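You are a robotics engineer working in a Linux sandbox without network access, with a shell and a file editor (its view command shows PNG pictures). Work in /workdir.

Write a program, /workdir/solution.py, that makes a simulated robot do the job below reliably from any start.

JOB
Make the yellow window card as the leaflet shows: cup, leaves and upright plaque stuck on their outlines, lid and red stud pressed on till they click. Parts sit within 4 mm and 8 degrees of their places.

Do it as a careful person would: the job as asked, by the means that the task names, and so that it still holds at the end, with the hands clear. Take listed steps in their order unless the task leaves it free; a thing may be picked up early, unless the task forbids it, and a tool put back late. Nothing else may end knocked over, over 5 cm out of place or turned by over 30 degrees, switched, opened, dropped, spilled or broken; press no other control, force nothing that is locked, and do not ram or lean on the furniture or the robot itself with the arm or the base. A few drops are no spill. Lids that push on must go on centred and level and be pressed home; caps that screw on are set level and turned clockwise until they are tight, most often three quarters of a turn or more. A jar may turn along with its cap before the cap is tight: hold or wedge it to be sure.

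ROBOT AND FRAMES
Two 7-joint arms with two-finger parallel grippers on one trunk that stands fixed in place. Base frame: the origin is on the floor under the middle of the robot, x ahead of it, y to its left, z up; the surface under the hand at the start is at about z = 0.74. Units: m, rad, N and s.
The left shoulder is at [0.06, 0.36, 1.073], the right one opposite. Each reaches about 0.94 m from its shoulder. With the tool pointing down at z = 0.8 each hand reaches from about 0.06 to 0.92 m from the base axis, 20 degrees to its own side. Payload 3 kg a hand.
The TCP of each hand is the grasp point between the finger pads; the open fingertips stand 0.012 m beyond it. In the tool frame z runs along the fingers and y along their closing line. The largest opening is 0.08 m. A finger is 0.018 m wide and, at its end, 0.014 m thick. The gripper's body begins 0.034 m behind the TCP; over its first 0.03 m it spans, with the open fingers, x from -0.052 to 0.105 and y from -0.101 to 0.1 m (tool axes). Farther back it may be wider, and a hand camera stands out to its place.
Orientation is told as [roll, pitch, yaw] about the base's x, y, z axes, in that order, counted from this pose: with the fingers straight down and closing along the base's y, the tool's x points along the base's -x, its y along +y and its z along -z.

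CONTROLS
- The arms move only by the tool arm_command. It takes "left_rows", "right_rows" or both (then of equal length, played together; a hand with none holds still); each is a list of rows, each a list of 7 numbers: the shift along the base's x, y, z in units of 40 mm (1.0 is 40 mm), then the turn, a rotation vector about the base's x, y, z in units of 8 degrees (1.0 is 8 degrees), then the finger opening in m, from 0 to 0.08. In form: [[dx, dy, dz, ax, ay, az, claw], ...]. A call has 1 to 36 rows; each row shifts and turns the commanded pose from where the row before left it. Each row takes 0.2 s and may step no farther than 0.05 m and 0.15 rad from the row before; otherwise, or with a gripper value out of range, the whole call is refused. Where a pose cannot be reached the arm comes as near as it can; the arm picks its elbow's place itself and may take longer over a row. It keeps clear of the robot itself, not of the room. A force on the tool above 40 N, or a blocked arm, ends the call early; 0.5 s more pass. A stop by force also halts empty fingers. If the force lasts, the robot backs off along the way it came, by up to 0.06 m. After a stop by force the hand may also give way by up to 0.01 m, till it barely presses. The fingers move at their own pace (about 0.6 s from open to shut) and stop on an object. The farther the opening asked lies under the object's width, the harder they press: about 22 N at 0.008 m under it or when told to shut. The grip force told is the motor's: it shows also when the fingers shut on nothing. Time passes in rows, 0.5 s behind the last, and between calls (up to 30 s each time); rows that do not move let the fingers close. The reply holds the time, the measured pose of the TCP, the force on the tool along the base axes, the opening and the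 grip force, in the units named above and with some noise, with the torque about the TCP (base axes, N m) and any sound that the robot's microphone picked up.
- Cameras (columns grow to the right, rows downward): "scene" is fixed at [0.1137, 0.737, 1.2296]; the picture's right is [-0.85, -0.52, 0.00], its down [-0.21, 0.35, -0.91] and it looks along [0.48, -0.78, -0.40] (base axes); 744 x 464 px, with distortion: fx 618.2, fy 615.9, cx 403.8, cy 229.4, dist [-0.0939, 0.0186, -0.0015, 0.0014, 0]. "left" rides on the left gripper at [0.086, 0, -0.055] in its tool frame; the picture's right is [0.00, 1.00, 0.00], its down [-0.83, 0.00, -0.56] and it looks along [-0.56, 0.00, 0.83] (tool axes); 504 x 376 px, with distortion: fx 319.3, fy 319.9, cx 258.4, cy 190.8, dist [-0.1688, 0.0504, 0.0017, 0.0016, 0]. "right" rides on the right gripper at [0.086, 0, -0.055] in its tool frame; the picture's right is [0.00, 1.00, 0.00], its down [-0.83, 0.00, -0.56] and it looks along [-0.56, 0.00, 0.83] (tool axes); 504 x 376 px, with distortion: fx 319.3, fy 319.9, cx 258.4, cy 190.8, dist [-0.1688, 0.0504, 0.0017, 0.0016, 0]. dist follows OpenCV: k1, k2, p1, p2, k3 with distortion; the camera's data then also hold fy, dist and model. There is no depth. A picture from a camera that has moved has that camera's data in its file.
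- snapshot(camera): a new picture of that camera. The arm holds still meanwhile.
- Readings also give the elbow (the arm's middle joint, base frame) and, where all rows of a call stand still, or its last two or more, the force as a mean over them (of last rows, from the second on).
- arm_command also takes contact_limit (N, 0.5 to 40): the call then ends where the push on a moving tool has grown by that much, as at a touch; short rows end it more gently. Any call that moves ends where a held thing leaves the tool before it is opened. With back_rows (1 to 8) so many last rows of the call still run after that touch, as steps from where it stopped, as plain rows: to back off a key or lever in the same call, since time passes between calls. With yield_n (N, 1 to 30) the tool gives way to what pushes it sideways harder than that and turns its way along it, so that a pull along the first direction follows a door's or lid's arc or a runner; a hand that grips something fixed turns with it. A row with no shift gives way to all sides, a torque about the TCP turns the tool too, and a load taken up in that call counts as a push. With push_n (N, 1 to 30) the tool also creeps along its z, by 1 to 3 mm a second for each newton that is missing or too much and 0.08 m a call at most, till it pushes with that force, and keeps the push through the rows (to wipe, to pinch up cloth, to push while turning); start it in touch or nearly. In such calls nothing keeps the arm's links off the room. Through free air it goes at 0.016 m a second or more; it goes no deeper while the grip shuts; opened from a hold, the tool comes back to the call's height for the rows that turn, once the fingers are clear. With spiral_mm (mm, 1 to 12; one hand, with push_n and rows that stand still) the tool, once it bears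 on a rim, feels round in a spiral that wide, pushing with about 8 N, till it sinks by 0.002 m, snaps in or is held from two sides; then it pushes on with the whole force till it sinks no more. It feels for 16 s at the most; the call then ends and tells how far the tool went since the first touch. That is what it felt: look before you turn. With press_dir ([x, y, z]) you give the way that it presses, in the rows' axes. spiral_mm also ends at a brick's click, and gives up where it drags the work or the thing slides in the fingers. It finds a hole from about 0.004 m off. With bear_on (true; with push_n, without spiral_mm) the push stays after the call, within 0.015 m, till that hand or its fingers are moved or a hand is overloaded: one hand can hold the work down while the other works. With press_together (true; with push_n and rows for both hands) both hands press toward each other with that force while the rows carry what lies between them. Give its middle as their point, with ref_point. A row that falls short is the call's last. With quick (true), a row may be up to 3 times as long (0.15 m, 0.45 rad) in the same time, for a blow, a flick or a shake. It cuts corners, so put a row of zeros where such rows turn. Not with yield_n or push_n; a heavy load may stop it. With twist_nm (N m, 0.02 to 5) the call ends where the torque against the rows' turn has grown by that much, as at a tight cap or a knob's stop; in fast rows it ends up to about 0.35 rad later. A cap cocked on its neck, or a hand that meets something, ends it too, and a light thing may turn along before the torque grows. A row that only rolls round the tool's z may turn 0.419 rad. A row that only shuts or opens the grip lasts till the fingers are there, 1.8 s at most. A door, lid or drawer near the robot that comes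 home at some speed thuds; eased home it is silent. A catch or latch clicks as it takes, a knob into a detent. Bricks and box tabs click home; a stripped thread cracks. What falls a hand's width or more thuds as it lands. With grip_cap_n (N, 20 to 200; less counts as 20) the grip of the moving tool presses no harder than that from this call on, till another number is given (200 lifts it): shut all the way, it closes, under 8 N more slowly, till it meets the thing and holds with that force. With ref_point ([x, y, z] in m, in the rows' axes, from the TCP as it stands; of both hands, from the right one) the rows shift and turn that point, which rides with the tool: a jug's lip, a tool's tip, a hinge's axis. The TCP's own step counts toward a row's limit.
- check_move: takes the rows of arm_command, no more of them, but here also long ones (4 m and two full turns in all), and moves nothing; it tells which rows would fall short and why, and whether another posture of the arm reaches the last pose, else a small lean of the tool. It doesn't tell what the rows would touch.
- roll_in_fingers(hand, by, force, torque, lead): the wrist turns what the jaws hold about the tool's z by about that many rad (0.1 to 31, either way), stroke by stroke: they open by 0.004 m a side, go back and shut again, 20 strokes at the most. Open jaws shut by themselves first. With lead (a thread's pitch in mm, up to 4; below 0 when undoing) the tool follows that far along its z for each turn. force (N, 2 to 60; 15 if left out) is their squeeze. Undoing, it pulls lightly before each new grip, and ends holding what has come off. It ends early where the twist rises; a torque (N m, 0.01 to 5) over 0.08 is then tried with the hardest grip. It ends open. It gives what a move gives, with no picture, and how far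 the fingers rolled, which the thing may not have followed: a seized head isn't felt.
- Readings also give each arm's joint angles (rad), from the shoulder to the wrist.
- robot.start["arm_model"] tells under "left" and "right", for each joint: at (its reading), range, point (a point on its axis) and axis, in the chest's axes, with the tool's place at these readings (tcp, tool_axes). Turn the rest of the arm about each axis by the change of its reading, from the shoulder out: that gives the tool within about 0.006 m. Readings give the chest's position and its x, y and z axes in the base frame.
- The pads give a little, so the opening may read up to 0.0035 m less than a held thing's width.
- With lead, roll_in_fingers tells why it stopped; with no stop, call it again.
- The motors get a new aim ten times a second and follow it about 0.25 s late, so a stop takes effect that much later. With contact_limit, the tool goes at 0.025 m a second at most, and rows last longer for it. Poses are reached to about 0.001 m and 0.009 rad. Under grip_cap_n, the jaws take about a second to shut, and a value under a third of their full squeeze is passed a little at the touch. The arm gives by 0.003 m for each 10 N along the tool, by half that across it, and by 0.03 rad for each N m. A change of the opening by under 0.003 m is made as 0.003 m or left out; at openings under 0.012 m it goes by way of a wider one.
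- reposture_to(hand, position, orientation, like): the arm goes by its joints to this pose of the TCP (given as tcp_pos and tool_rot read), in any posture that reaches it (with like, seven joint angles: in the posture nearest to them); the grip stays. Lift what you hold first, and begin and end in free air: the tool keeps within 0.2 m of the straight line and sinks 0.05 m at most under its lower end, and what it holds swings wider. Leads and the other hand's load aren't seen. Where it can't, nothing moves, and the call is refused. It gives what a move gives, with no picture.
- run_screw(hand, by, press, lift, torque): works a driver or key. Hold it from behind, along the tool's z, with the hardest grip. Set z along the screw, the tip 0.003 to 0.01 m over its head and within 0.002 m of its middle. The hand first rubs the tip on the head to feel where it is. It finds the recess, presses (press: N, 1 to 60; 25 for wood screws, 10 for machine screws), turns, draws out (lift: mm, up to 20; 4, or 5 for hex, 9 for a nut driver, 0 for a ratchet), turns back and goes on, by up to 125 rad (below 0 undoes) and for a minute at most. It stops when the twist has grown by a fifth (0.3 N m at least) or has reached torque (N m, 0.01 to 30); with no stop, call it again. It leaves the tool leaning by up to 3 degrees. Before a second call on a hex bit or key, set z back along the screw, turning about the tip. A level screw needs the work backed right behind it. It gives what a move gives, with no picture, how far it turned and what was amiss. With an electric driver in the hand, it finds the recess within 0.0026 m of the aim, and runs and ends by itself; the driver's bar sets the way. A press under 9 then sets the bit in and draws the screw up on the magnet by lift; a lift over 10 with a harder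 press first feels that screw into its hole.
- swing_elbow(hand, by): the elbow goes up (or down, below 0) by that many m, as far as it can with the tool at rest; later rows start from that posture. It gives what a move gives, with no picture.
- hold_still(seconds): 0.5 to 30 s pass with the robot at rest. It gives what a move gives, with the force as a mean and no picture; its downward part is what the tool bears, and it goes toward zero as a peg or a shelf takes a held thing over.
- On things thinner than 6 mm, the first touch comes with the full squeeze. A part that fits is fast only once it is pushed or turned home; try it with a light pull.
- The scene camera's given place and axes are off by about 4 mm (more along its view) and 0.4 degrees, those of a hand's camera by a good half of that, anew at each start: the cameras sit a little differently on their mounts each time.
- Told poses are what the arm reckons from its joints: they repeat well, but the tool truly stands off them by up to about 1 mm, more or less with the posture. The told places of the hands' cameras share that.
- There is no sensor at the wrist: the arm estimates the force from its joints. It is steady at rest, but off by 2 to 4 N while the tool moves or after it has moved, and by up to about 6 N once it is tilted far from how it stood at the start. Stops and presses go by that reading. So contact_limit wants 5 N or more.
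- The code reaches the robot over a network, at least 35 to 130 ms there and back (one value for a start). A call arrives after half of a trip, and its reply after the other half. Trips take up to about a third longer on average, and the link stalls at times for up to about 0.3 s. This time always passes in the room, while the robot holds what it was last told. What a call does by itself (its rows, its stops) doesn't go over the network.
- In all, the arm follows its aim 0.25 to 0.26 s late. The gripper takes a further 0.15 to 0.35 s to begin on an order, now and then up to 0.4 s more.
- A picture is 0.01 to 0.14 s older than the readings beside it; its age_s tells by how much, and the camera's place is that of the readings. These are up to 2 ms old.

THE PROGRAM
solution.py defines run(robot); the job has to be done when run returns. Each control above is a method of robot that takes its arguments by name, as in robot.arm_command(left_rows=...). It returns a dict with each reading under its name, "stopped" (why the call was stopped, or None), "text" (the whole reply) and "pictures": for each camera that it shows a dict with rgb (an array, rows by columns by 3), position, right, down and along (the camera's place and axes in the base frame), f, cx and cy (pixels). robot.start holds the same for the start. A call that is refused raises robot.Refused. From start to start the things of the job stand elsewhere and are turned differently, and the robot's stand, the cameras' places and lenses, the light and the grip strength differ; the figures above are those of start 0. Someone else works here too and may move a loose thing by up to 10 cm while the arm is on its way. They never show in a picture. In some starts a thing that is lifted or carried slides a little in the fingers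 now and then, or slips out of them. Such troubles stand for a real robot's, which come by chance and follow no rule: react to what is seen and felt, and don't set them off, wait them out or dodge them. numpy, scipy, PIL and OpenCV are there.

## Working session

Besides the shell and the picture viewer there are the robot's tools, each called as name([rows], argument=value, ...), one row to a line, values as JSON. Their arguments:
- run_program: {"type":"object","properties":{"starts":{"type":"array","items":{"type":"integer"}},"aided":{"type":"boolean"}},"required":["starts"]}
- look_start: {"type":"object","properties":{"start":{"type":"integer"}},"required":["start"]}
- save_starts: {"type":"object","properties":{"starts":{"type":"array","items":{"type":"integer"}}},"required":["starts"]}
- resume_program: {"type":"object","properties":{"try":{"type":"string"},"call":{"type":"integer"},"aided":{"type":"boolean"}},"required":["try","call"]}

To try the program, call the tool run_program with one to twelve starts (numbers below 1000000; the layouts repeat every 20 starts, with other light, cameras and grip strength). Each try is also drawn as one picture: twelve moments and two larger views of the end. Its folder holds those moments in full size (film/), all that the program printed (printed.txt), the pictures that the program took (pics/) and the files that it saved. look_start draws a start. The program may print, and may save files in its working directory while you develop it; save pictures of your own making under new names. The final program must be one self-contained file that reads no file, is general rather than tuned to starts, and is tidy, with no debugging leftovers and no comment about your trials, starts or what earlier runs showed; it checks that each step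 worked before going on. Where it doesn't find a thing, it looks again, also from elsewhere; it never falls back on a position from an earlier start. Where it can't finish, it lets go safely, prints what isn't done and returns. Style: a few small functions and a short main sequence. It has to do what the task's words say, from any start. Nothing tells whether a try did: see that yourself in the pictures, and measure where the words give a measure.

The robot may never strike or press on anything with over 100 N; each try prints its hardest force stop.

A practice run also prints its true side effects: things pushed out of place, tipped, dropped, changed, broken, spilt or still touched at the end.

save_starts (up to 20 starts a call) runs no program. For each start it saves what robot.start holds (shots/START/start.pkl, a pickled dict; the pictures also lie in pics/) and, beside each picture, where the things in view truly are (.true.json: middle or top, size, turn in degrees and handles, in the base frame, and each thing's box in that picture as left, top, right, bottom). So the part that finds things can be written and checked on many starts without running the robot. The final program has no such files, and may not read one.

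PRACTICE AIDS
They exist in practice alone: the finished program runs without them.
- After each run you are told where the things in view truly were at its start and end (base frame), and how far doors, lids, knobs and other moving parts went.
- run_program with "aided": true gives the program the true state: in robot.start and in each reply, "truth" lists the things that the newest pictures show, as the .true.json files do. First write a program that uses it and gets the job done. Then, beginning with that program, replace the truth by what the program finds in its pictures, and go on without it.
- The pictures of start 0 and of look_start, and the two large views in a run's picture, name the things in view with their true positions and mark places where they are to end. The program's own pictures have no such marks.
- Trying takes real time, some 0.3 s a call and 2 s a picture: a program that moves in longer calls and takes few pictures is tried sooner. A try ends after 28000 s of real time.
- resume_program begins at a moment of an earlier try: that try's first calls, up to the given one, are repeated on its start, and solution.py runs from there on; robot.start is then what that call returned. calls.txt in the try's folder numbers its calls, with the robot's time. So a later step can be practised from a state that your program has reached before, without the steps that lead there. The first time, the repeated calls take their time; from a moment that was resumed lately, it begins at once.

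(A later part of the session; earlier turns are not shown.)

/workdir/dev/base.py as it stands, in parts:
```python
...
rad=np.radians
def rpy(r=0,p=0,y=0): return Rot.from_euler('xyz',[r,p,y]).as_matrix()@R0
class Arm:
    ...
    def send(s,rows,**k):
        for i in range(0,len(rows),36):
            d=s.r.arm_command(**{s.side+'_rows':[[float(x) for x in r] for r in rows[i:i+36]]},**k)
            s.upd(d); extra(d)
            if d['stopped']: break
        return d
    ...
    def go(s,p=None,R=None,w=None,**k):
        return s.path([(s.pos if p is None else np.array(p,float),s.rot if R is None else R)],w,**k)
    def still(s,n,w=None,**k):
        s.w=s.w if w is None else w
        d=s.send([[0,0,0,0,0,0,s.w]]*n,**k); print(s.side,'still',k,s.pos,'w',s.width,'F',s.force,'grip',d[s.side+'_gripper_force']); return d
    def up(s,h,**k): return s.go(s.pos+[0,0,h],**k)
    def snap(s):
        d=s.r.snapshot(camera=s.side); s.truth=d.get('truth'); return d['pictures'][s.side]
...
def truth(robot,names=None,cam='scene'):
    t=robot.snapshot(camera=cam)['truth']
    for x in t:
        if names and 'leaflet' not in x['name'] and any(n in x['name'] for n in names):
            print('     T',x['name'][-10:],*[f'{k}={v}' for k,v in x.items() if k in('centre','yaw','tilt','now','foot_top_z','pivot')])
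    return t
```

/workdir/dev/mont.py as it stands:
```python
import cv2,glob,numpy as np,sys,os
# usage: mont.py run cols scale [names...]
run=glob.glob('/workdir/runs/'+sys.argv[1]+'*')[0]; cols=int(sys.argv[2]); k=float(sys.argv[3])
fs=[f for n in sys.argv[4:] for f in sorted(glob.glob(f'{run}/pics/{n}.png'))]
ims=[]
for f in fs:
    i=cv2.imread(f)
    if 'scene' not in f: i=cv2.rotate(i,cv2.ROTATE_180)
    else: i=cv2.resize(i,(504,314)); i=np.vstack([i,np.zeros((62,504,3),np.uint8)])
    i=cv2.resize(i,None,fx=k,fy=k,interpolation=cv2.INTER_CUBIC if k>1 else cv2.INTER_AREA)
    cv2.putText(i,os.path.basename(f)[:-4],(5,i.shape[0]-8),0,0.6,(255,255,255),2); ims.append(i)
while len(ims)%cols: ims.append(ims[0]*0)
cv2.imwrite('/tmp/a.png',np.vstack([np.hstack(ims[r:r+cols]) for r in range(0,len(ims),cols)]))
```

resume_program(try="014_start0", call=139, aided=true)

```text
start 0: the program ran to its end; ended at 326 s after 108 calls; force stops 0; side effects: none; picture: runs/018_start0/film.png
truly, at the start (base frame, m): yellow window card middle [0.62, -0.085, 0.754], turned -90.0 degrees; shaker cup middle [0.584, 0.134, 0.758], turned -61.0 degrees; gold shaker bead middle [0.506, -0.082, 0.754], turned -30.0 degrees; gold shaker bead middle [0.529, 0.123, 0.754], turned -92.0 degrees; gold shaker bead middle [0.472, 0.286, 0.754], turned 14.0 degrees; stick-on leaf middle [0.68, -0.235, 0.761], turned -90.0 degrees; stick-on leaf middle [0.68, -0.305, 0.761], turned -90.0 degrees; stick-on plaque middle [0.6, -0.27, 0.761], turned -90.0 degrees; shaker lid middle [0.67, 0.319, 0.755], turned 59.0 degrees; red press stud middle [0.453, -0.159, 0.755], turned 50.0 degrees; yellow window card cover middle [0.611, 0.014, 0.76], turned to 11.0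 degrees (shut 180.0, open 0.0); pink project board middle [0.59, -0.035, 0.749], turned -90.0 degrees; window card leaflet middle [0.905, -0.137, 0.873], turned -79.0 degrees
truly, at the end (base frame, m): yellow window card middle [0.629, -0.102, 0.754], turned -87.0 degrees; shaker cup middle [0.659, -0.101, 0.76], turned -57.0 degrees; gold shaker bead middle [0.668, -0.1, 0.759], turned -28.0 degrees; gold shaker bead middle [0.543, 0.293, 0.754], turned 30.0 degrees; stick-on leaf middle [0.6, -0.087, 0.756], turned -122.0 degrees; stick-on leaf middle [0.597, -0.118, 0.756], turned -51.0 degrees; stick-on plaque middle [0.568, -0.104, 0.756], turned -88.0 degrees; shaker lid middle [0.659, -0.101, 0.765], turned 61.0 degrees; red press stud middle [0.611, -0.14, 0.758], turned 52.0 degrees; yellow window card cover middle [0.62, -0.103, 0.753], turned to 179.7 degrees (shut 180.0, open 0.0); pink project board middle [0.59, -0.035, 0.749], turned -90.0 degrees; window card leaflet middle [0.905, -0.137, 0.873], turned -79.0 degrees
truly, parts that move: yellow window card cover turns from 180 (shut) to 0 (open) degrees: 11 at the start, 11 to 180.1 on the way, 179.7 at the end
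 0.758]
     T -on plaque centre=[0.569, -0.102, 0.756] yaw=-89.0 tilt=0 foot_top_z=[0.753, 0.758]
     T card cover centre=[0.62, -0.102, 0.753] pivot=[0.627, -0.051, 0.751] now=179.7
right go [ 0.569  -0.1031  0.7741] err [0.1 0.2 0. ] ang 0.3 w 0.0663 F [-1.7  0.8  3.1] 
right go [ 0.569  -0.1031  0.7666] err [ 0.5 -0.   0.3] ang 0.4 w 0.0663 F [-1.6  1.3  2. ] 
right still {} [ 0.5695 -0.1032  0.767 ] w 0.0551 F [-1.6  1.2  2. ] grip 22.3
right go [ 0.569  -0.1031  0.7741] err [-0.   0.3 -0.6] ang 0.2 w 0.0551 F [-1.   2.2  1. ] 
     T indow card centre=[0.629, -0.102, 0.754] yaw=-88.0 tilt=0 foot_top_z=[0.75, 0.758]
     T -on plaque centre=[0.568, -0.103, 0.762] yaw=-88.0 tilt=1 foot_top_z=[0.76, 0.765]
     T card cover centre=[0.62, -0.102, 0.753] pivot=[0.627, -0.052, 0.751] now=179.7
right go [ 0.569  -0.1031  0.7671] err [ 0.2 -0.3  0.1] ang 0.3 w 0.0551 F [-2.2  0.2  0.8] 
right still {} [ 0.5691 -0.1034  0.7672] w 0.066 F [-2.3  0.2  0.8] grip 0.0
FORCE 22
right go [ 0.569  -0.1031  0.7861] err [-0.  -0.  -0.1] ang 0.5 w 0.066 F [0.3 1.8 1.2] 
right still {} [ 0.5689 -0.1029  0.7859] w 0.0 F [0.3 1.7 1.3] grip 17.1
right go [ 0.569  -0.1031  0.7721] err [-0.1 -0.5  0. ] ang 0.4 w 0.0 F [-1.8  1.4  3.1] 
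[-1.61, 1.55, 3.16]
right still {'push_n': 22} [ 0.5701 -0.1024  0.7695] w 0.0 F [-4.5 -0.6 21.9] grip 17.4
[-4.88, -0.82, 18.26]
right still {} [ 0.5688 -0.1032  0.7909] w 0.0663 F [ 0.1 -0.2  1.2] grip 0.1
     T indow card centre=[0.628, -0.102, 0.754] yaw=-88.0 tilt=0 foot_top_z=[0.75, 0.758]
     T -on plaque centre=[0.568, -0.103, 0.756] yaw=-88.0 tilt=0 foot_top_z=[0.753, 0.758]
     T card cover centre=[0.62, -0.102, 0.753] pivot=[0.626, -0.052, 0.751] now=179.7
right go [ 0.568  -0.1041  0.7741] err [-0.2 -0.1  0.4] ang 0.5 w 0.0663 F [-0.5  0.6  1.8] 
right go [ 0.568  -0.1041  0.7666] err [ 0.1 -0.5 -0.3] ang 0.2 w 0.0663 F [-1.8  1.6  2.1] 
right still {} [ 0.5679 -0.1046  0.7663] w 0.0551 F [-2.1  2.   2.2] grip 22.0
right go [ 0.568  -0.1041  0.7741] err [ 0.6  0.2 -0.2] ang 0.1 w 0.0551 F [-0.3  2.1 -1.3] 
     T indow card centre=[0.629, -0.102, 0.754] yaw=-87.0 tilt=0 foot_top_z=[0.75, 0.758]
     T -on plaque centre=[0.569, -0.104, 0.763] yaw=-88.0 tilt=0 foot_top_z=[0.76, 0.766]
     T card cover centre=[0.62, -0.103, 0.753] pivot=[0.626, -0.052, 0.751] now=179.7
right go [ 0.568  -0.1041  0.7671] err [-0.   0.5  0.3] ang 0.1 w 0.0551 F [0.5 2.2 2.9] 
right still {} [ 0.5679 -0.1035  0.7674] w 0.066 F [0.5 2.2 3. ] grip 0.1
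```

```bash
cd /workdir; cat runs/018_start0/printed.txt | grep -v "card cover" | cut -c1-160
```

```text
     T indow card centre=[0.625, -0.101, 0.754] yaw=-89.0 tilt=0 foot_top_z=[0.75, 0.758]
     T -on plaque centre=[0.6, -0.27, 0.761] yaw=-90.0 tilt=0 foot_top_z=[0.758, 0.763]
right go [ 0.6  -0.27  0.82] err [ 0.8 -0.2 -0.1] ang 0.4 w 0.0716 F [-1.   0.4  1.3] 
right go [ 0.6   -0.27   0.785] err [ 0.  -0.2  0.8] ang 0.3 w 0.0716 F [-0.2  1.6  3.1] 
right go [ 0.6    -0.27    0.7715] err [-0.2 -0.2 -0.7] ang 0.5 w 0.0716 F [-0.5  1.7  2.6] 
right still {'grip_cap_n': 20} [ 0.5998 -0.2698  0.7708] w 0.0551 F [-0.7  1.7  2.8] grip 22.3
right go [ 0.5998 -0.2698  0.8058] err [ 0.  -0.4 -0.2] ang 0.0 w 0.0551 F [-0.8  2.4  1.7] 
right go [ 0.565  -0.102   0.8011] err [-0.2  0.1  0.2] ang 0.2 w 0.0551 F [-1.7  0.7  1.6] 
right go [ 0.565  -0.102   0.7741] err [ 0.5 -0.2 -0.2] ang 0.2 w 0.0551 F [-0.3  1.8  3.4] 
right go [ 0.565  -0.102   0.7671] err [-0.2  0.3 -0.1] ang 0.1 w 0.0551 F [1.  2.9 4.6] 
right still {} [ 0.5648 -0.1018  0.767 ] w 0.066 F [1.1 2.8 4.6] grip 0.1
FORCE 3
right go [ 0.565  -0.102   0.7861] err [ 0.3 -0.2  0.3] ang 0.2 w 0.066 F [0.4 2.1 1. ] 
right still {} [ 0.5652 -0.1022  0.7867] w 0.0 F [0.  2.1 1.5] grip 16.6
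right go [ 0.565  -0.102   0.7721] err [-0.2  0.  -0.3] ang 0.2 w 0.0 F [-0.2  2.1  4.5] 
[-0.13, 2.03, 4.45]
right still {'push_n': 3} [ 0.565  -0.1019  0.774 ] w 0.0 F [-0.5  1.7  3.6] grip 16.8
[-0.34, 1.71, 4.17]
right still {} [ 0.5639 -0.1022  0.8038] w 0.0663 F [-0.9  3.3  1.8] grip 0.0
     T indow card centre=[0.625, -0.101, 0.754] yaw=-89.0 tilt=0 foot_top_z=[0.75, 0.758]
     T -on plaque centre=[0.565, -0.102, 0.756] yaw=-88.0 tilt=0 foot_top_z=[0.753, 0.758]
right go [ 0.565  -0.102   0.7741] err [0.6 0.1 0.5] ang 0.2 w 0.0663 F [-1.3  1.9  2.6] 
right go [ 0.565  -0.102   0.7666] err [ 0.7  0.  -0.7] ang 0.2 w 0.0663 F [-1.7  2.6  3.9] 
right still {} [ 0.5655 -0.1015  0.7663] w 0.0551 F [-1.6  2.5  4.1] grip 22.0
right go [ 0.565  -0.102   0.7741] err [-0.2 -0.4  0.1] ang 0.6 w 0.0551 F [-0.1  1.2  1.8] 
     T indow card centre=[0.625, -0.101, 0.754] yaw=-89.0 tilt=0 foot_top_z=[0.75, 0.758]
     T -on plaque centre=[0.564, -0.102, 0.764] yaw=-89.0 tilt=1 foot_top_z=[0.761, 0.767]
right go [ 0.565  -0.102   0.7671] err [-0.1  0.2 -0.5] ang 0.3 w 0.0551 F [-0.2  1.8  1.9] 
right still {} [ 0.5649 -0.1019  0.7667] w 0.066 F [-0.3  1.7  2. ] grip 0.0
FORCE 5
right go [ 0.565  -0.102   0.7861] err [-0.  -0.3 -0.1] ang 0.4 w 0.066 F [-0.7  2.3  0. ] 
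right still {} [ 0.5652 -0.1022  0.7861] w 0.0 F [-0.7  2.3  0. ] grip 17.3
right go [ 0.565  -0.102   0.7721] err [ 0.1  0.  -0.2] ang 0.5 w 0.0 F [0.3 3.1 1.9] 
[0.27, 3.06, 2.0]
right still {'push_n': 5} [ 0.5651 -0.1017  0.7701] w 0.0 F [-0.1  2.3  4.8] grip 17.2
[-0.15, 2.47, 3.76]
right still {} [ 0.5648 -0.1022  0.7993] w 0.0657 F [0.  2.4 2.1] grip 0.1
     T indow card centre=[0.625, -0.101, 0.754] yaw=-89.0 tilt=0 foot_top_z=[0.75, 0.758]
     T -on plaque centre=[0.565, -0.102, 0.756] yaw=-88.0 tilt=0 foot_top_z=[0.753, 0.758]
right go [ 0.565  -0.102   0.7741] err [ 0.2  0.7 -0.1] ang 0.3 w 0.0657 F [-2.   0.6  4. ] 
right go [ 0.565  -0.102   0.7666] err [-0.  -0.4  0. ] ang 0.3 w 0.0657 F [-1.4  1.2  2.1] 
right still {} [ 0.5648 -0.1021  0.7665] w 0.0551 F [-0.5  2.4  2.1] grip 22.0
right go [ 0.565  -0.102   0.7741] err [ 0.2 -0.5 -0.1] ang 0.1 w 0.0551 F [-0.9  1.8 -0.2] 
     T indow card centre=[0.625, -0.101, 0.754] yaw=-89.0 tilt=0 foot_top_z=[0.75, 0.758]
     T -on plaque centre=[0.565, -0.102, 0.764] yaw=-88.0 tilt=0 foot_top_z=[0.761, 0.767]
right go [ 0.565  -0.102   0.7671] err [ 0.1  0.2 -0.3] ang 0.1 w 0.0551 F [-0.5  2.1  2.4] 
right still {} [ 0.565  -0.1018  0.7668] w 0.066 F [-1.3  1.9  2. ] grip 0.0
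FORCE 7
right go [ 0.565  -0.102   0.7861] err [ 0.4 -0.8 -0.4] ang 0.3 w 0.066 F [-0.2  0.8  1. ] 
right still {} [ 0.5651 -0.1023  0.7861] w 0.0 F [-0.7  0.9  1.4] grip 16.5
right go [ 0.565  -0.102   0.7721] err [-0.   0.4  0.4] ang 0.3 w 0.0 F [-0.9  3.3  4.1] 
[-0.95, 3.33, 4.0]
right still {'push_n': 7} [ 0.5653 -0.1013  0.7696] w 0.0 F [-0.6  1.8  6.6] grip 16.1
[-0.68, 2.12, 5.02]
right still {} [ 0.5649 -0.1019  0.7977] w 0.066 F [0.7 3.9 2.1] grip 0.2
     T indow card centre=[0.626, -0.101, 0.754] yaw=-89.0 tilt=0 foot_top_z=[0.75, 0.758]
     T -on plaque centre=[0.565, -0.102, 0.756] yaw=-89.0 tilt=0 foot_top_z=[0.753, 0.758]
right go [ 0.566  -0.102   0.7741] err [0.1 0.7 0.8] ang 0.2 w 0.066 F [-0.4  2.1  3.3] 
right go [ 0.566  -0.102   0.7666] err [ 0.3  0.  -0.8] ang 0.2 w 0.066 F [-1.7  1.1  3.5] 
right still {} [ 0.5663 -0.102   0.7658] w 0.0551 F [-1.7  1.1  3.5] grip 21.6
right go [ 0.566  -0.102   0.7741] err [0.2 0.  0.4] ang 0.3 w 0.0551 F [-1.4  1.8  1.9] 
     T indow card centre=[0.626, -0.101, 0.754] yaw=-89.0 tilt=0 foot_top_z=[0.75, 0.758]
     T -on plaque centre=[0.565, -0.102, 0.764] yaw=-88.0 tilt=0 foot_top_z=[0.762, 0.767]
right go [ 0.566  -0.102   0.7671] err [ 0.4  0.  -0.2] ang 0.6 w 0.0551 F [0.  0.3 2.4] 
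right still {} [ 0.5665 -0.1022  0.7673] w 0.066 F [-0.6 -0.1  2.8] grip 0.0
FORCE 10
right go [ 0.566  -0.102   0.7861] err [-0.7 -0.2 -0.1] ang 0.2 w 0.066 F [-0.4  1.1  0. ] 
right still {} [ 0.5654 -0.1019  0.7865] w 0.0 F [-0.7  1.5  0.6] grip 16.8
right go [ 0.566  -0.102   0.7721] err [-0.   0.2 -0.2] ang 0.3 w 0.0 F [-0.8  2.   3.3] 
[-0.79, 2.04, 3.24]
right still {'push_n': 10} [ 0.5666 -0.1015  0.7699] w 0.0 F [-2.2  0.9  9.9] grip 17.8
[-2.32, 0.88, 8.5]
right still {} [ 0.5664 -0.1024  0.7974] w 0.0663 F [0.1 0.3 1.3] grip 0.0
     T indow card centre=[0.626, -0.101, 0.754] yaw=-89.0 tilt=0 foot_top_z=[0.75, 0.758]
     T -on plaque centre=[0.566, -0.102, 0.756] yaw=-89.0 tilt=0 foot_top_z=[0.753, 0.758]
right go [ 0.566  -0.102   0.7741] err [ 0.6 -0.1 -0.4] ang 0.4 w 0.0663 F [0.1 2.1 3.6] 
right go [ 0.566  -0.102   0.7666] err [-1.   0.2  0. ] ang 0.4 w 0.0663 F [-1.1  1.1  3. ] 
right still {} [ 0.5651 -0.1018  0.7667] w 0.0551 F [-1.1  1.2  3. ] grip 21.8
right go [ 0.566  -0.102   0.7741] err [0.3 0.  0. ] ang 0.6 w 0.0551 F [-0.6  1.6  1.8] 
     T indow card centre=[0.626, -0.101, 0.754] yaw=-89.0 tilt=0 foot_top_z=[0.75, 0.758]
     T -on plaque centre=[0.567, -0.102, 0.763] yaw=-89.0 tilt=0 foot_top_z=[0.761, 0.766]
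right go [ 0.566  -0.102   0.7671] err [0.2 0.  0.2] ang 0.3 w 0.0551 F [-0.4  2.4  2.5] 
right still {} [ 0.5662 -0.102   0.7673] w 0.066 F [-0.9  2.5  3.1] grip 0.0
FORCE 14
right go [ 0.566  -0.102   0.7861] err [-0.6 -0.6 -0.7] ang 0.4 w 0.066 F [-0.1  2.1  0.9] 
right still {} [ 0.5653 -0.1019  0.7853] w 0.0 F [-0.1  2.1  0.6] grip 17.0
right go [ 0.566  -0.102   0.7721] err [-0.1  0.   0.5] ang 0.3 w 0.0 F [-0.6  1.6  2.5] 
[-0.6, 1.87, 2.58]
right still {'push_n': 14} [ 0.5668 -0.1011  0.7696] w 0.0 F [-2.2  0.9 13.6] grip 17.7
[-2.66, 0.73, 11.35]
right still {} [ 0.5657 -0.1022  0.795 ] w 0.0663 F [-1.8  0.9  1.2] grip 0.1
     T indow card centre=[0.627, -0.101, 0.754] yaw=-89.0 tilt=0 foot_top_z=[0.75, 0.758]
     T -on plaque centre=[0.568, -0.101, 0.756] yaw=-89.0 tilt=0 foot_top_z=[0.753, 0.758]
right go [ 0.567  -0.102   0.7741] err [-0.1  0.8 -0.6] ang 0.3 w 0.0663 F [-1.7  1.7  1.6] 
right go [ 0.567  -0.102   0.7666] err [ 1.1 -0.7  0.7] ang 0.6 w 0.0663 F [-0.3  2.8  2.6] 
right still {} [ 0.5679 -0.1028  0.767 ] w 0.0551 F [0.  2.4 2.6] grip 21.7
right go [ 0.567  -0.102   0.7741] err [-0.1  0.4  0. ] ang 0.2 w 0.0551 F [0.2 0.6 1.3] 
     T indow card centre=[0.628, -0.101, 0.754] yaw=-88.0 tilt=0 foot_top_z=[0.75, 0.758]
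     T -on plaque centre=[0.567, -0.102, 0.763] yaw=-89.0 tilt=1 foot_top_z=[0.76, 0.766]
right go [ 0.567  -0.102   0.7671] err [ 0.2 -0.1  0.2] ang 0.3 w 0.0551 F [0.4 1.  2.6] 
right still {} [ 0.5671 -0.102   0.7673] w 0.066 F [0.4 1.  2.6] grip 0.0
FORCE 18
right go [ 0.567  -0.102   0.7861] err [-0.4 -0.3 -0.3] ang 0.5 w 0.066 F [-1.3  1.   0.6] 
right still {} [ 0.5667 -0.1024  0.7859] w 0.0 F [-1.4  1.   0.6] grip 17.3
right go [ 0.567  -0.102   0.7721] err [-0.6  0.3  0.2] ang 0.2 w 0.0 F [-1.4  2.1  5.2] 
[-1.34, 2.07, 5.05]
right still {'push_n': 18} [ 0.5676 -0.1015  0.7698] w 0.0 F [-2.9  1.2 15.7] grip 17.1
[-4.18, 0.5, 14.96]
right still {} [ 0.5664 -0.1022  0.7944] w 0.0663 F [-0.4  2.4  1. ] grip 0.0
     T indow card centre=[0.629, -0.101, 0.754] yaw=-88.0 tilt=0 foot_top_z=[0.75, 0.758]
     T -on plaque centre=[0.569, -0.102, 0.756] yaw=-89.0 tilt=0 foot_top_z=[0.753, 0.758]
right go [ 0.569  -0.1031  0.7741] err [0.1 0.2 0. ] ang 0.3 w 0.0663 F [-1.7  0.8  3.1] 
right go [ 0.569  -0.1031  0.7666] err [ 0.5 -0.   0.3] ang 0.4 w 0.0663 F [-1.6  1.3  2. ] 
right still {} [ 0.5695 -0.1032  0.767 ] w 0.0551 F [-1.6  1.2  2. ] grip 22.3
right go [ 0.569  -0.1031  0.7741] err [-0.   0.3 -0.6] ang 0.2 w 0.0551 F [-1.   2.2  1. ] 
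     T indow card centre=[0.629, -0.102, 0.754] yaw=-88.0 tilt=0 foot_top_z=[0.75, 0.758]
     T -on plaque centre=[0.568, -0.103, 0.762] yaw=-88.0 tilt=1 foot_top_z=[0.76, 0.765]
right go [ 0.569  -0.1031  0.7671] err [ 0.2 -0.3  0.1] ang 0.3 w 0.0551 F [-2.2  0.2  0.8] 
right still {} [ 0.5691 -0.1034  0.7672] w 0.066 F [-2.3  0.2  0.8] grip 0.0
FORCE 22
right go [ 0.569  -0.1031  0.7861] err [-0.  -0.  -0.1] ang 0.5 w 0.066 F [0.3 1.8 1.2] 
right still {} [ 0.5689 -0.1029  0.7859] w 0.0 F [0.3 1.7 1.3] grip 17.1
right go [ 0.569  -0.1031  0.7721] err [-0.1 -0.5  0. ] ang 0.4 w 0.0 F [-1.8  1.4  3.1] 
[-1.61, 1.55, 3.16]
right still {'push_n': 22} [ 0.5701 -0.1024  0.7695] w 0.0 F [-4.5 -0.6 21.9] grip 17.4
[-4.88, -0.82, 18.26]
right still {} [ 0.5688 -0.1032  0.7909] w 0.0663 F [ 0.1 -0.2  1.2] grip 0.1
     T indow card centre=[0.628, -0.102, 0.754] yaw=-88.0 tilt=0 foot_top_z=[0.75, 0.758]
     T -on plaque centre=[0.568, -0.103, 0.756] yaw=-88.0 tilt=0 foot_top_z=[0.753, 0.758]
right go [ 0.568  -0.1041  0.7741] err [-0.2 -0.1  0.4] ang 0.5 w 0.0663 F [-0.5  0.6  1.8] 
right go [ 0.568  -0.1041  0.7666] err [ 0.1 -0.5 -0.3] ang 0.2 w 0.0663 F [-1.8  1.6  2.1] 
right still {} [ 0.5679 -0.1046  0.7663] w 0.0551 F [-2.1  2.   2.2] grip 22.0
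right go [ 0.568  -0.1041  0.7741] err [ 0.6  0.2 -0.2] ang 0.1 w 0.0551 F [-0.3  2.1 -1.3] 
     T indow card centre=[0.629, -0.102, 0.754] yaw=-87.0 tilt=0 foot_top_z=[0.75, 0.758]
     T -on plaque centre=[0.569, -0.104, 0.763] yaw=-88.0 tilt=0 foot_top_z=[0.76, 0.766]
right go [ 0.568  -0.1041  0.7671] err [-0.   0.5  0.3] ang 0.1 w 0.0551 F [0.5 2.2 2.9] 
right still {} [ 0.5679 -0.1035  0.7674] w 0.066 F [0.5 2.2 3. ] grip 0.1
```

```bash
cd /workdir; cat > dev/e11.py <<'E'
def run(robot):
    Rr=Arm(robot,'right')
    T=lambda:truth(robot,['window card','plaque','leaf'])
    def frame():
        t=T()
        card=[x for x in t if x['name']=='yellow window card'][0]
        a=rad(card['yaw']); u=np.array([np.cos(a),np.sin(a),0]); v=np.array([-np.sin(a),np.cos(a),0])
        return np.array([*card['centre'][:2],0.7526]),u,v,a+np.pi/2,card['centre'][2]
    for x in T(): print(x)
    z=np.array([0,0,1.]); C,u,v,da,_=frame()
    for (pu,pv),turn in [((-0.016,-0.027),-35),((0.013,-0.032),35)]:
        print('LEAF pull')
        C,u,v,da,_=frame()
        Q=rpy(0,0,rad(90+turn)+da); p=C+u*pu+v*pv+z*0.0138
        Rr.go(p+z*0.03,Q,w=0.022); Rr.go(p+z*0.008,Q,step=0.01); Rr.go(p,Q,step=0.003); Rr.still(2,w=0); Rr.go(p+z*0.008,Q,step=0.002); T(); Rr.go(p,Q,step=0.002); Rr.still(2,w=0.022); Rr.up(0.03)
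    C,u,v,da,_=frame()
    src=[0.6,-0.27]; Q=rpy()
    Rr.go([*src,0.82],Q,w=0.072); Rr.go([*src,0.785],Q); Rr.go([*src,0.772],Q,step=0.005,hold=2); Rr.still(2,w=0,grip_cap_n=20); Rr.up(0.035,step=0.005)
    Q=rpy(0,0,da); p=C-v*0.06+z*0.014
    Rr.go(p+z*0.035,Q); Rr.go(p+z*0.008,Q,step=0.01)
    for F,n in [(8,12),(15,15),(25,20)]:
        print('FORCE',F)
        Rr.go(p+z*0.002,Q,step=0.002); Rr.still(n,push_n=F); print(Rr.d.get('right_mean force')); T()
        Rr.send([[0,0,(0.0004*F+0.008)/0.04/6,0,0,0,0]]*6); print(Rr.pos,Rr.force)
        h=frame()[-1]
        if h>0.7555: break
    Rr.go(p+z*0.001,Q,step=0.002); Rr.still(2,w=0.066); Rr.up(0.04)
    for x in T(): print(x)
E
cat dev/base.py dev/e11.py > solution.py
```

```text
(no output)
```

resume_program(try="014_start0", call=139, aided=true)

```text
start 0: the program ran to its end; ended at 245 s after 49 calls; force stops 0; side effects: none; picture: runs/019_start0/film.png
truly, at the start (base frame, m): yellow window card middle [0.62, -0.085, 0.754], turned -90.0 degrees; shaker cup middle [0.584, 0.134, 0.758], turned -61.0 degrees; gold shaker bead middle [0.506, -0.082, 0.754], turned -30.0 degrees; gold shaker bead middle [0.529, 0.123, 0.754], turned -92.0 degrees; gold shaker bead middle [0.472, 0.286, 0.754], turned 14.0 degrees; stick-on leaf middle [0.68, -0.235, 0.761], turned -90.0 degrees; stick-on leaf middle [0.68, -0.305, 0.761], turned -90.0 degrees; stick-on plaque middle [0.6, -0.27, 0.761], turned -90.0 degrees; shaker lid middle [0.67, 0.319, 0.755], turned 59.0 degrees; red press stud middle [0.453, -0.159, 0.755], turned 50.0 degrees; yellow window card cover middle [0.611, 0.014, 0.76], turned to 11.0 degrees (shut 180.0, open 0.0); pink project board middle [0.59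, -0.035, 0.749], turned -90.0 degrees; window card leaflet middle [0.905, -0.137, 0.873], turned -79.0 degrees
truly, at the end (base frame, m): yellow window card middle [0.627, -0.102, 0.754], turned -89.0 degrees; shaker cup middle [0.657, -0.102, 0.76], turned -59.0 degrees; gold shaker bead middle [0.666, -0.101, 0.759], turned -29.0 degrees; gold shaker bead middle [0.649, -0.094, 0.759], turned -91.0 degrees; gold shaker bead middle [0.543, 0.293, 0.754], turned 30.0 degrees; stick-on leaf middle [0.599, -0.087, 0.756], turned -124.0 degrees; stick-on leaf middle [0.595, -0.115, 0.756], turned -53.0 degrees; stick-on plaque middle [0.566, -0.103, 0.756], turned -89.0 degrees; shaker lid middle [0.657, -0.102, 0.765], turned 59.0 degrees; red press stud middle [0.608, -0.14, 0.758], turned 50.0 degrees; yellow window card cover middle [0.619, -0.102, 0.753], turned to 179.7 degrees (shut 180.0, open 0.0); pink project board middle [0.59, -0.035, 0.749], turned -90.0 degrees; window card leaflet middle [0.905, -0.137, 0.873], turned -79.0 degrees
truly, parts that move: yellow window card cover turns from 180 (shut) to 0 (open) degrees: 11 at the start, 11 to 180.1 on the way, 179.7 at the end
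0.1032  0.8078] err [-0.4 -0.2  0.2] ang 0.1 w 0.066 F [0.6 1.3 0.4] 
     T indow card centre=[0.627, -0.102, 0.754] yaw=-89.0 tilt=0 foot_top_z=[0.75, 0.758]
     T ck-on leaf centre=[0.599, -0.087, 0.756] yaw=-124.0 tilt=0 foot_top_z=[0.753, 0.758]
     T ck-on leaf centre=[0.595, -0.115, 0.756] yaw=-53.0 tilt=0 foot_top_z=[0.753, 0.758]
     T -on plaque centre=[0.566, -0.103, 0.756] yaw=-89.0 tilt=0 foot_top_z=[0.753, 0.758]
     T card cover centre=[0.619, -0.102, 0.753] pivot=[0.626, -0.052, 0.751] now=179.7
{'name': 'yellow window card', 'centre': [0.627, -0.102, 0.754], 'size': [0.1, 0.15, 0.008], 'yaw': -89.0, 'tilt': 0, 'foot_top_z': [0.75, 0.758]}
{'name': 'shaker cup', 'centre': [0.657, -0.102, 0.76], 'size': [0.048, 0.048, 0.016], 'yaw': -59.0, 'tilt': 0, 'foot_top_z': [0.751, 0.768]}
{'name': 'gold shaker bead', 'centre': [0.666, -0.101, 0.759], 'size': [0.016, 0.016, 0.009], 'yaw': -29.0, 'tilt': 0, 'foot_top_z': [0.754, 0.764]}
{'name': 'gold shaker bead', 'centre': [0.649, -0.094, 0.759], 'size': [0.016, 0.016, 0.009], 'yaw': -91.0, 'tilt': 0, 'foot_top_z': [0.755, 0.764]}
{'name': 'gold shaker bead', 'centre': [0.543, 0.293, 0.754], 'size': [0.016, 0.016, 0.009], 'yaw': 30.0, 'tilt': 0, 'foot_top_z': [0.75, 0.759]}
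{'name': 'stick-on leaf', 'centre': [0.599, -0.087, 0.756], 'size': [0.027, 0.013, 0.005], 'yaw': -124.0, 'tilt': 0, 'foot_top_z': [0.753, 0.758]}
{'name': 'stick-on leaf', 'centre': [0.595, -0.115, 0.756], 'size': [0.027, 0.013, 0.005], 'yaw': -53.0, 'tilt': 0, 'foot_top_z': [0.753, 0.758]}
{'name': 'stick-on plaque', 'centre': [0.566, -0.103, 0.756], 'size': [0.056, 0.016, 0.005], 'yaw': -89.0, 'tilt': 0, 'foot_top_z': [0.753, 0.758]}
{'name': 'shaker lid', 'centre': [0.657, -0.102, 0.765], 'size': [0.056, 0.056, 0.01], 'yaw': 59.0, 'tilt': 0, 'foot_top_z': [0.76, 0.77]}
{'name': 'red press stud', 'centre': [0.608, -0.14, 0.758], 'size': [0.017, 0.017, 0.01], 'yaw': 50.0, 'tilt': 0, 'foot_top_z': [0.753, 0.763]}
{'name': 'yellow window card cover', 'centre': [0.619, -0.102, 0.753], 'handles': [[0.628, -0.144, 0.753]], 'moves': 'turns', 'axis': [1.0, 0.02, 0.0], 'pivot': [0.626, -0.052, 0.751], 'now': 179.7, 'shut_open': [180.0, 0.0]}
{'name': 'pink project board', 'centre': [0.59, -0.035, 0.749], 'size': [0.8, 0.32, 0.018], 'yaw': -90.0, 'tilt': 0, 'foot_top_z': [0.74, 0.758]}
{'name': 'window card leaflet', 'centre': [0.905, -0.137, 0.873], 'size': [0.42, 0.193, 0.265], 'yaw': -79.0, 'tilt': 0, 'foot_top_z': [0.74, 1.005]}
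```

```bash
cd /workdir; cat runs/019_start0/printed.txt | grep -v "T card cover" | grep -v "^right go" | cut -c1-330 | grep -v -E "bead|leaflet|board"
```

```text
     T indow card centre=[0.625, -0.101, 0.754] yaw=-89.0 tilt=0 foot_top_z=[0.75, 0.758]
     T ck-on leaf centre=[0.598, -0.085, 0.756] yaw=-124.0 tilt=0 foot_top_z=[0.753, 0.758]
     T ck-on leaf centre=[0.593, -0.114, 0.756] yaw=-53.0 tilt=0 foot_top_z=[0.753, 0.758]
     T -on plaque centre=[0.6, -0.27, 0.761] yaw=-90.0 tilt=0 foot_top_z=[0.758, 0.763]
{'name': 'yellow window card', 'centre': [0.625, -0.101, 0.754], 'size': [0.1, 0.15, 0.008], 'yaw': -89.0, 'tilt': 0, 'foot_top_z': [0.75, 0.758]}
{'name': 'shaker cup', 'centre': [0.655, -0.101, 0.76], 'size': [0.048, 0.048, 0.016], 'yaw': -59.0, 'tilt': 0, 'foot_top_z': [0.751, 0.768]}
{'name': 'stick-on leaf', 'centre': [0.598, -0.085, 0.756], 'size': [0.027, 0.013, 0.005], 'yaw': -124.0, 'tilt': 0, 'foot_top_z': [0.753, 0.758]}
{'name': 'stick-on leaf', 'centre': [0.593, -0.114, 0.756], 'size': [0.027, 0.013, 0.005], 'yaw': -53.0, 'tilt': 0, 'foot_top_z': [0.753, 0.758]}
{'name': 'stick-on plaque', 'centre': [0.6, -0.27, 0.761], 'size': [0.056, 0.016, 0.005], 'yaw': -90.0, 'tilt': 0, 'foot_top_z': [0.758, 0.763]}
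{'name': 'shaker lid', 'centre': [0.655, -0.101, 0.765], 'size': [0.056, 0.056, 0.01], 'yaw': 59.0, 'tilt': 0, 'foot_top_z': [0.76, 0.77]}
{'name': 'red press stud', 'centre': [0.606, -0.138, 0.758], 'size': [0.017, 0.017, 0.01], 'yaw': 50.0, 'tilt': 0, 'foot_top_z': [0.753, 0.763]}
{'name': 'yellow window card cover', 'centre': [0.617, -0.101, 0.753], 'handles': [[0.626, -0.143, 0.753]], 'moves': 'turns', 'axis': [1.0, 0.02, 0.0], 'pivot': [0.624, -0.051, 0.751], 'now': 179.7, 'shut_open': [180.0, 0.0]}
     T indow card centre=[0.625, -0.101, 0.754] yaw=-89.0 tilt=0 foot_top_z=[0.75, 0.758]
     T ck-on leaf centre=[0.598, -0.085, 0.756] yaw=-124.0 tilt=0 foot_top_z=[0.753, 0.758]
     T ck-on leaf centre=[0.593, -0.114, 0.756] yaw=-53.0 tilt=0 foot_top_z=[0.753, 0.758]
     T -on plaque centre=[0.6, -0.27, 0.761] yaw=-90.0 tilt=0 foot_top_z=[0.758, 0.763]
LEAF pull
     T indow card centre=[0.625, -0.101, 0.754] yaw=-89.0 tilt=0 foot_top_z=[0.75, 0.758]
     T ck-on leaf centre=[0.598, -0.085, 0.756] yaw=-124.0 tilt=0 foot_top_z=[0.753, 0.758]
     T ck-on leaf centre=[0.593, -0.114, 0.756] yaw=-53.0 tilt=0 foot_top_z=[0.753, 0.758]
     T -on plaque centre=[0.6, -0.27, 0.761] yaw=-90.0 tilt=0 foot_top_z=[0.758, 0.763]
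right still {} [ 0.598  -0.085   0.7665] w 0.0116 F [-1.8  0.6  2.6] grip 21.8
     T indow card centre=[0.626, -0.101, 0.754] yaw=-89.0 tilt=0 foot_top_z=[0.75, 0.758]
     T ck-on leaf centre=[0.598, -0.086, 0.764] yaw=-124.0 tilt=1 foot_top_z=[0.761, 0.766]
     T ck-on leaf centre=[0.593, -0.114, 0.756] yaw=-53.0 tilt=0 foot_top_z=[0.753, 0.758]
     T -on plaque centre=[0.6, -0.27, 0.761] yaw=-90.0 tilt=0 foot_top_z=[0.758, 0.763]
right still {} [ 0.5977 -0.0861  0.7666] w 0.0215 F [-1.6  2.2  2.7] grip 0.0
LEAF pull
     T indow card centre=[0.626, -0.101, 0.754] yaw=-89.0 tilt=0 foot_top_z=[0.75, 0.758]
     T ck-on leaf centre=[0.598, -0.086, 0.756] yaw=-124.0 tilt=0 foot_top_z=[0.753, 0.758]
     T ck-on leaf centre=[0.593, -0.114, 0.756] yaw=-53.0 tilt=0 foot_top_z=[0.753, 0.758]
     T -on plaque centre=[0.6, -0.27, 0.761] yaw=-90.0 tilt=0 foot_top_z=[0.758, 0.763]
right still {} [ 0.5937 -0.1138  0.7658] w 0.0119 F [0.4 1.8 3. ] grip 22.1
     T indow card centre=[0.626, -0.102, 0.754] yaw=-89.0 tilt=0 foot_top_z=[0.75, 0.758]
     T ck-on leaf centre=[0.598, -0.087, 0.756] yaw=-124.0 tilt=0 foot_top_z=[0.753, 0.758]
     T ck-on leaf centre=[0.595, -0.115, 0.765] yaw=-53.0 tilt=0 foot_top_z=[0.763, 0.768]
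right still {} [ 0.5942 -0.1143  0.7663] w 0.0218 F [-0.2  2.   4. ] grip 0.0
     T indow card centre=[0.626, -0.102, 0.754] yaw=-89.0 tilt=0 foot_top_z=[0.75, 0.758]
     T ck-on leaf centre=[0.598, -0.087, 0.756] yaw=-124.0 tilt=0 foot_top_z=[0.753, 0.758]
     T ck-on leaf centre=[0.594, -0.114, 0.756] yaw=-53.0 tilt=0 foot_top_z=[0.753, 0.758]
     T -on plaque centre=[0.6, -0.27, 0.761] yaw=-90.0 tilt=0 foot_top_z=[0.758, 0.763]
right still {'grip_cap_n': 20} [ 0.5998 -0.2698  0.7719] w 0.0551 F [0.2 2.8 2.6] grip 22.3
FORCE 8
right still {'push_n': 8} [ 0.5672 -0.1033  0.7664] w 0.0551 F [-0.1 -0.1  7.7] grip 21.8
[-0.33, -0.15, 7.0]
     T indow card centre=[0.627, -0.101, 0.754] yaw=-89.0 tilt=0 foot_top_z=[0.75, 0.758]
     T ck-on leaf centre=[0.598, -0.087, 0.755] yaw=-124.0 tilt=0 foot_top_z=[0.753, 0.758]
     T ck-on leaf centre=[0.595, -0.114, 0.755] yaw=-53.0 tilt=0 foot_top_z=[0.753, 0.758]
     T -on plaque centre=[0.568, -0.103, 0.755] yaw=-89.0 tilt=0 foot_top_z=[0.753, 0.758]
[ 0.5671 -0.1035  0.7754] [-0.5  0.4  0.8]
     T indow card centre=[0.627, -0.101, 0.754] yaw=-89.0 tilt=0 foot_top_z=[0.75, 0.758]
     T ck-on leaf centre=[0.598, -0.087, 0.756] yaw=-124.0 tilt=0 foot_top_z=[0.753, 0.758]
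     T ck-on leaf centre=[0.594, -0.114, 0.756] yaw=-53.0 tilt=0 foot_top_z=[0.753, 0.758]
     T -on plaque centre=[0.567, -0.103, 0.764] yaw=-89.0 tilt=0 foot_top_z=[0.762, 0.767]
FORCE 15
right still {'push_n': 15} [ 0.5672 -0.1028  0.7662] w 0.0551 F [-0.9  0.9 13.5] grip 22.1
[-2.31, -0.24, 13.34]
     T indow card centre=[0.628, -0.101, 0.754] yaw=-89.0 tilt=0 foot_top_z=[0.75, 0.758]
     T ck-on leaf centre=[0.6, -0.086, 0.755] yaw=-124.0 tilt=0 foot_top_z=[0.753, 0.758]
     T ck-on leaf centre=[0.596, -0.114, 0.755] yaw=-53.0 tilt=0 foot_top_z=[0.753, 0.758]
     T -on plaque centre=[0.568, -0.103, 0.755] yaw=-89.0 tilt=0 foot_top_z=[0.752, 0.758]
[ 0.565  -0.1031  0.7742] [0.3 1.7 0.9]
     T indow card centre=[0.627, -0.102, 0.754] yaw=-89.0 tilt=0 foot_top_z=[0.75, 0.758]
     T ck-on leaf centre=[0.599, -0.087, 0.756] yaw=-124.0 tilt=0 foot_top_z=[0.753, 0.758]
     T ck-on leaf centre=[0.595, -0.114, 0.756] yaw=-53.0 tilt=0 foot_top_z=[0.753, 0.758]
     T -on plaque centre=[0.565, -0.103, 0.763] yaw=-89.0 tilt=0 foot_top_z=[0.76, 0.766]
FORCE 25
right still {'push_n': 25} [ 0.569  -0.1018  0.7649] w 0.0551 F [-0.7  1.7 24.1] grip 22.0
[-2.97, 0.42, 23.07]
     T indow card centre=[0.63, -0.1, 0.754] yaw=-89.0 tilt=0 foot_top_z=[0.749, 0.758]
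     T ck-on leaf centre=[0.602, -0.086, 0.755] yaw=-124.0 tilt=0 foot_top_z=[0.753, 0.758]
     T ck-on leaf centre=[0.598, -0.113, 0.755] yaw=-53.0 tilt=0 foot_top_z=[0.753, 0.758]
     T -on plaque centre=[0.569, -0.102, 0.755] yaw=-89.0 tilt=0 foot_top_z=[0.752, 0.758]
[ 0.5661 -0.1028  0.7723] [-1.3  1.3  1.6]
     T indow card centre=[0.627, -0.102, 0.754] yaw=-89.0 tilt=0 foot_top_z=[0.75, 0.758]
     T ck-on leaf centre=[0.599, -0.087, 0.756] yaw=-124.0 tilt=0 foot_top_z=[0.753, 0.758]
     T ck-on leaf centre=[0.595, -0.115, 0.756] yaw=-53.0 tilt=0 foot_top_z=[0.753, 0.758]
     T -on plaque centre=[0.566, -0.103, 0.763] yaw=-89.0 tilt=0 foot_top_z=[0.76, 0.765]
right still {} [ 0.5664 -0.1032  0.7678] w 0.066 F [0.4 2.7 3.3] grip 0.1
     T indow card centre=[0.627, -0.102, 0.754] yaw=-89.0 tilt=0 foot_top_z=[0.75, 0.758]
     T ck-on leaf centre=[0.599, -0.087, 0.756] yaw=-124.0 tilt=0 foot_top_z=[0.753, 0.758]
     T ck-on leaf centre=[0.595, -0.115, 0.756] yaw=-53.0 tilt=0 foot_top_z=[0.753, 0.758]
     T -on plaque centre=[0.566, -0.103, 0.756] yaw=-89.0 tilt=0 foot_top_z=[0.753, 0.758]
{'name': 'yellow window card', 'centre': [0.627, -0.102, 0.754], 'size': [0.1, 0.15, 0.008], 'yaw': -89.0, 'tilt': 0, 'foot_top_z': [0.75, 0.758]}
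{'name': 'shaker cup', 'centre': [0.657, -0.102, 0.76], 'size': [0.048, 0.048, 0.016], 'yaw': -59.0, 'tilt': 0, 'foot_top_z': [0.751, 0.768]}
{'name': 'stick-on leaf', 'centre': [0.599, -0.087, 0.756], 'size': [0.027, 0.013, 0.005], 'yaw': -124.0, 'tilt': 0, 'foot_top_z': [0.753, 0.758]}
{'name': 'stick-on leaf', 'centre': [0.595, -0.115, 0.756], 'size': [0.027, 0.013, 0.005], 'yaw': -53.0, 'tilt': 0, 'foot_top_z': [0.753, 0.758]}
{'name': 'stick-on plaque', 'centre': [0.566, -0.103, 0.756], 'size': [0.056, 0.016, 0.005], 'yaw': -89.0, 'tilt': 0, 'foot_top_z': [0.753, 0.758]}
{'name': 'shaker lid', 'centre': [0.657, -0.102, 0.765], 'size': [0.056, 0.056, 0.01], 'yaw': 59.0, 'tilt': 0, 'foot_top_z': [0.76, 0.77]}
{'name': 'red press stud', 'centre': [0.608, -0.14, 0.758], 'size': [0.017, 0.017, 0.01], 'yaw': 50.0, 'tilt': 0, 'foot_top_z': [0.753, 0.763]}
{'name': 'yellow window card cover', 'centre': [0.619, -0.102, 0.753], 'handles': [[0.628, -0.144, 0.753]], 'moves': 'turns', 'axis': [1.0, 0.02, 0.0], 'pivot': [0.626, -0.052, 0.751], 'now': 179.7, 'shut_open': [180.0, 0.0]}
```

```bash
cd /workdir; tail -2 runs/019_start0/calls.txt; cat > dev/e12.py <<'E'
FORCES=[6,0,10]
def run(robot):
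    Rr=Arm(robot,'right'); z=np.array([0,0,1.])
    T=lambda:truth(robot,['leaf','plaque'])
    def frame():
        t=truth(robot)
        card=[x for x in t if x['name']=='yellow window card'][0]
        a=rad(card['yaw']); u=np.array([np.cos(a),np.sin(a),0]); v=np.array([-np.sin(a),np.cos(a),0])
        return np.array([*card['centre'][:2],0.7526]),u,v,a+np.pi/2
    for ((pu,pv),turn),F in zip([((-0.016,-0.027),-35),((0.013,-0.032),35),((0,-0.06),0)],FORCES):
        if not F: continue
        C,u,v,da=frame(); Q=rpy(0,0,rad(turn)+da); p=C+u*pu+v*pv+z*0.017
        Rr.go(p+z*0.03,Q,w=0.0,hold=3); Rr.go(p+z*0.002,Q,step=0.01,hold=3); print(Rr.d.get('right_mean force')); Rr.still(8,push_n=F); Rr.send([[0,0,0.25,0,0,0,0]]*4)
    C,u,v,da=frame(); p=C+v*0.03; Q=rpy(0,0,da)
    Rr.go([p[0],p[1],0.81],Q,w=0.075,hold=3); Rr.go([p[0],p[1],0.773],Q,step=0.01); Rr.still(2,w=0); Rr.up(0.2,step=0.02); T()
    for a in (50,75,100): Rr.go(Rr.pos,rpy(rad(a),0,da),hold=3); print(a); T(); Rr.snap()
E
cat dev/base.py dev/e12.py > solution.py
```

```text
187 244.6 s arm_command
188 244.8 s snapshot
```

resume_program(try="019_start0", call=188, aided=true)

```text
start 0: the program ran to its end; ended at 273 s after 25 calls; force stops 1, the hardest at 40 N; side effects: none; picture: runs/020_start0/film.png
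truly, at the start (base frame, m): yellow window card middle [0.62, -0.085, 0.754], turned -90.0 degrees; shaker cup middle [0.584, 0.134, 0.758], turned -61.0 degrees; gold shaker bead middle [0.506, -0.082, 0.754], turned -30.0 degrees; gold shaker bead middle [0.529, 0.123, 0.754], turned -92.0 degrees; gold shaker bead middle [0.472, 0.286, 0.754], turned 14.0 degrees; stick-on leaf middle [0.68, -0.235, 0.761], turned -90.0 degrees; stick-on leaf middle [0.68, -0.305, 0.761], turned -90.0 degrees; stick-on plaque middle [0.6, -0.27, 0.761], turned -90.0 degrees; shaker lid middle [0.67, 0.319, 0.755], turned 59.0 degrees; red press stud middle [0.453, -0.159, 0.755], turned 50.0 degrees; yellow window card cover middle [0.611, 0.014, 0.76], turned to 11.0 degrees (shut 180.0, open 0.0); pink project board middle [0.59, -0.035, 0.749], turned -90.0 degrees; window card leaflet middle [0.905, -0.137, 0.873], turned -79.0 degrees
truly, at the end (base frame, m): yellow window card middle [0.626, -0.1, 0.754], turned -89.0 degrees; shaker cup middle [0.656, -0.1, 0.76], turned -59.0 degrees; gold shaker bead middle [0.665, -0.101, 0.759], turned -31.0 degrees; gold shaker bead middle [0.645, -0.093, 0.759], turned -93.0 degrees; gold shaker bead middle [0.543, 0.293, 0.754], turned 30.0 degrees; stick-on leaf middle [0.598, -0.085, 0.756], turned -124.0 degrees; stick-on leaf middle [0.593, -0.112, 0.756], turned -53.0 degrees; stick-on plaque middle [0.566, -0.101, 0.756], turned -89.0 degrees; shaker lid middle [0.656, -0.1, 0.765], turned 59.0 degrees; red press stud middle [0.606, -0.137, 0.758], turned 50.0 degrees; yellow window card cover middle [0.617, -0.1, 0.753], turned to 179.7 degrees (shut 180.0, open 0.0); pink project board middle [0.59, -0.035, 0.749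], turned -90.0 degrees; window card leaflet middle [0.905, -0.137, 0.873], turned -79.0 degrees
truly, parts that move: yellow window card cover turns from 180 (shut) to 0 (open) degrees: 11 at the start, 11 to 180.1 on the way, 179.7 at the end
right go [ 0.5967 -0.0855  0.7996] err [ 0.5 -0.  -0.4] ang 0.3 w 0.0 F [-1.8 -0.3  1.8] 
right go [ 0.5967 -0.0855  0.7716] err [ 0.1  0.2 -0.1] ang 0.4 w 0.0 F [-0.8  1.8  3. ] 
[-0.84, 1.99, 3.0]
right still {'push_n': 6} [ 0.5966 -0.0853  0.7697] w 0.0 F [-0.7  1.   7.5] grip 17.2
right go [ 0.564  -0.102   0.7996] err [-0.1  0.1  0.2] ang 0.2 w 0.0 F [-0.2  2.5  1. ] 
right go [ 0.564  -0.102   0.7716] err [-0.4  0.  -0.1] ang 0.3 w 0.0 F [-1.1  2.   2.8] 
[-1.04, 2.31, 2.83]
right still {'push_n': 10} [ 0.5644 -0.1012  0.7699] w 0.0 F [-1.7  1.6  9.4] grip 17.4
right go [ 0.654  -0.1005  0.81  ] err [ 0.3 -0.3  0.8] ang 0.3 w 0.0746 F [0.5 0.9 1.6] 
right go [ 0.654  -0.1005  0.773 ] err [0.2 0.3 0. ] ang 0.4 w 0.0746 F [0.2 2.1 1.7] 
right still {} [ 0.6542 -0.1002  0.7731] w 0.0548 F [0.4 1.5 1.2] grip 22.3
right go [ 0.6542 -0.1002  0.9731] err [  -0.5   -0.2 -134.6] ang 0.2 w 0.0 F [-2.2  2.2  0.6] STOP
     T ck-on leaf centre=[0.598, -0.085, 0.756] yaw=-124.0 tilt=0 foot_top_z=[0.753, 0.758]
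     T ck-on leaf centre=[0.593, -0.112, 0.756] yaw=-53.0 tilt=0 foot_top_z=[0.753, 0.758]
     T -on plaque centre=[0.566, -0.101, 0.756] yaw=-89.0 tilt=0 foot_top_z=[0.753, 0.758]
right go [ 0.6537 -0.1004  0.8385] err [-0.1  0.4 -0.1] ang 0.1 w 0.0 F [-0.9  0.9  1.4] 
50
     T ck-on leaf centre=[0.598, -0.085, 0.756] yaw=-124.0 tilt=0 foot_top_z=[0.753, 0.758]
     T ck-on leaf centre=[0.593, -0.112, 0.756] yaw=-53.0 tilt=0 foot_top_z=[0.753, 0.758]
     T -on plaque centre=[0.566, -0.101, 0.756] yaw=-89.0 tilt=0 foot_top_z=[0.753, 0.758]
right go [ 0.6536 -0.1     0.8384] err [ 0.6 -0.9  0.6] ang 0.2 w 0.0 F [-0.3  0.1  2. ] 
75
     T ck-on leaf centre=[0.598, -0.085, 0.756] yaw=-124.0 tilt=0 foot_top_z=[0.753, 0.758]
     T ck-on leaf centre=[0.593, -0.112, 0.756] yaw=-53.0 tilt=0 foot_top_z=[0.753, 0.758]
     T -on plaque centre=[0.566, -0.101, 0.756] yaw=-89.0 tilt=0 foot_top_z=[0.753, 0.758]
right go [ 0.6542 -0.1009  0.839 ] err [ 0.6 -0.3  2.3] ang 20.2 w 0.0 F [-3.2  3.3  3.4] STOP
100
     T ck-on leaf centre=[0.598, -0.085, 0.756] yaw=-124.0 tilt=0 foot_top_z=[0.753, 0.758]
     T ck-on leaf centre=[0.593, -0.112, 0.756] yaw=-53.0 tilt=0 foot_top_z=[0.753, 0.758]
     T -on plaque centre=[0.566, -0.101, 0.756] yaw=-89.0 tilt=0 foot_top_z=[0.753, 0.758]
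```

```bash
cd /workdir; cat runs/020_start0/calls.txt | tail -18;  python dev/mont.py 020 3 1 '2*' '19*'; ls runs/020_start0/pics | tail -30 | grep png
```

```text
196 256.1 s arm_command
197 258.3 s arm_command
198 259.7 s arm_command
199 259.8 s snapshot
200 261.7 s arm_command
201 263.1 s arm_command
202 265.4 s arm_command
203 266.8 s arm_command
204 266.9 s snapshot
205 269.5 s arm_command
206 269.7 s snapshot
207 269.8 s snapshot
208 271.8 s arm_command
209 271.9 s snapshot
210 272.0 s snapshot
211 273.1 s arm_command
212 273.2 s snapshot
213 273.3 s snapshot
226_scene.png
227_scene.png
232_scene.png
237_scene.png
242_scene.png
244_scene.png
245_right.png
247_scene.png
248_right.png
250_scene.png
251_right.png
```

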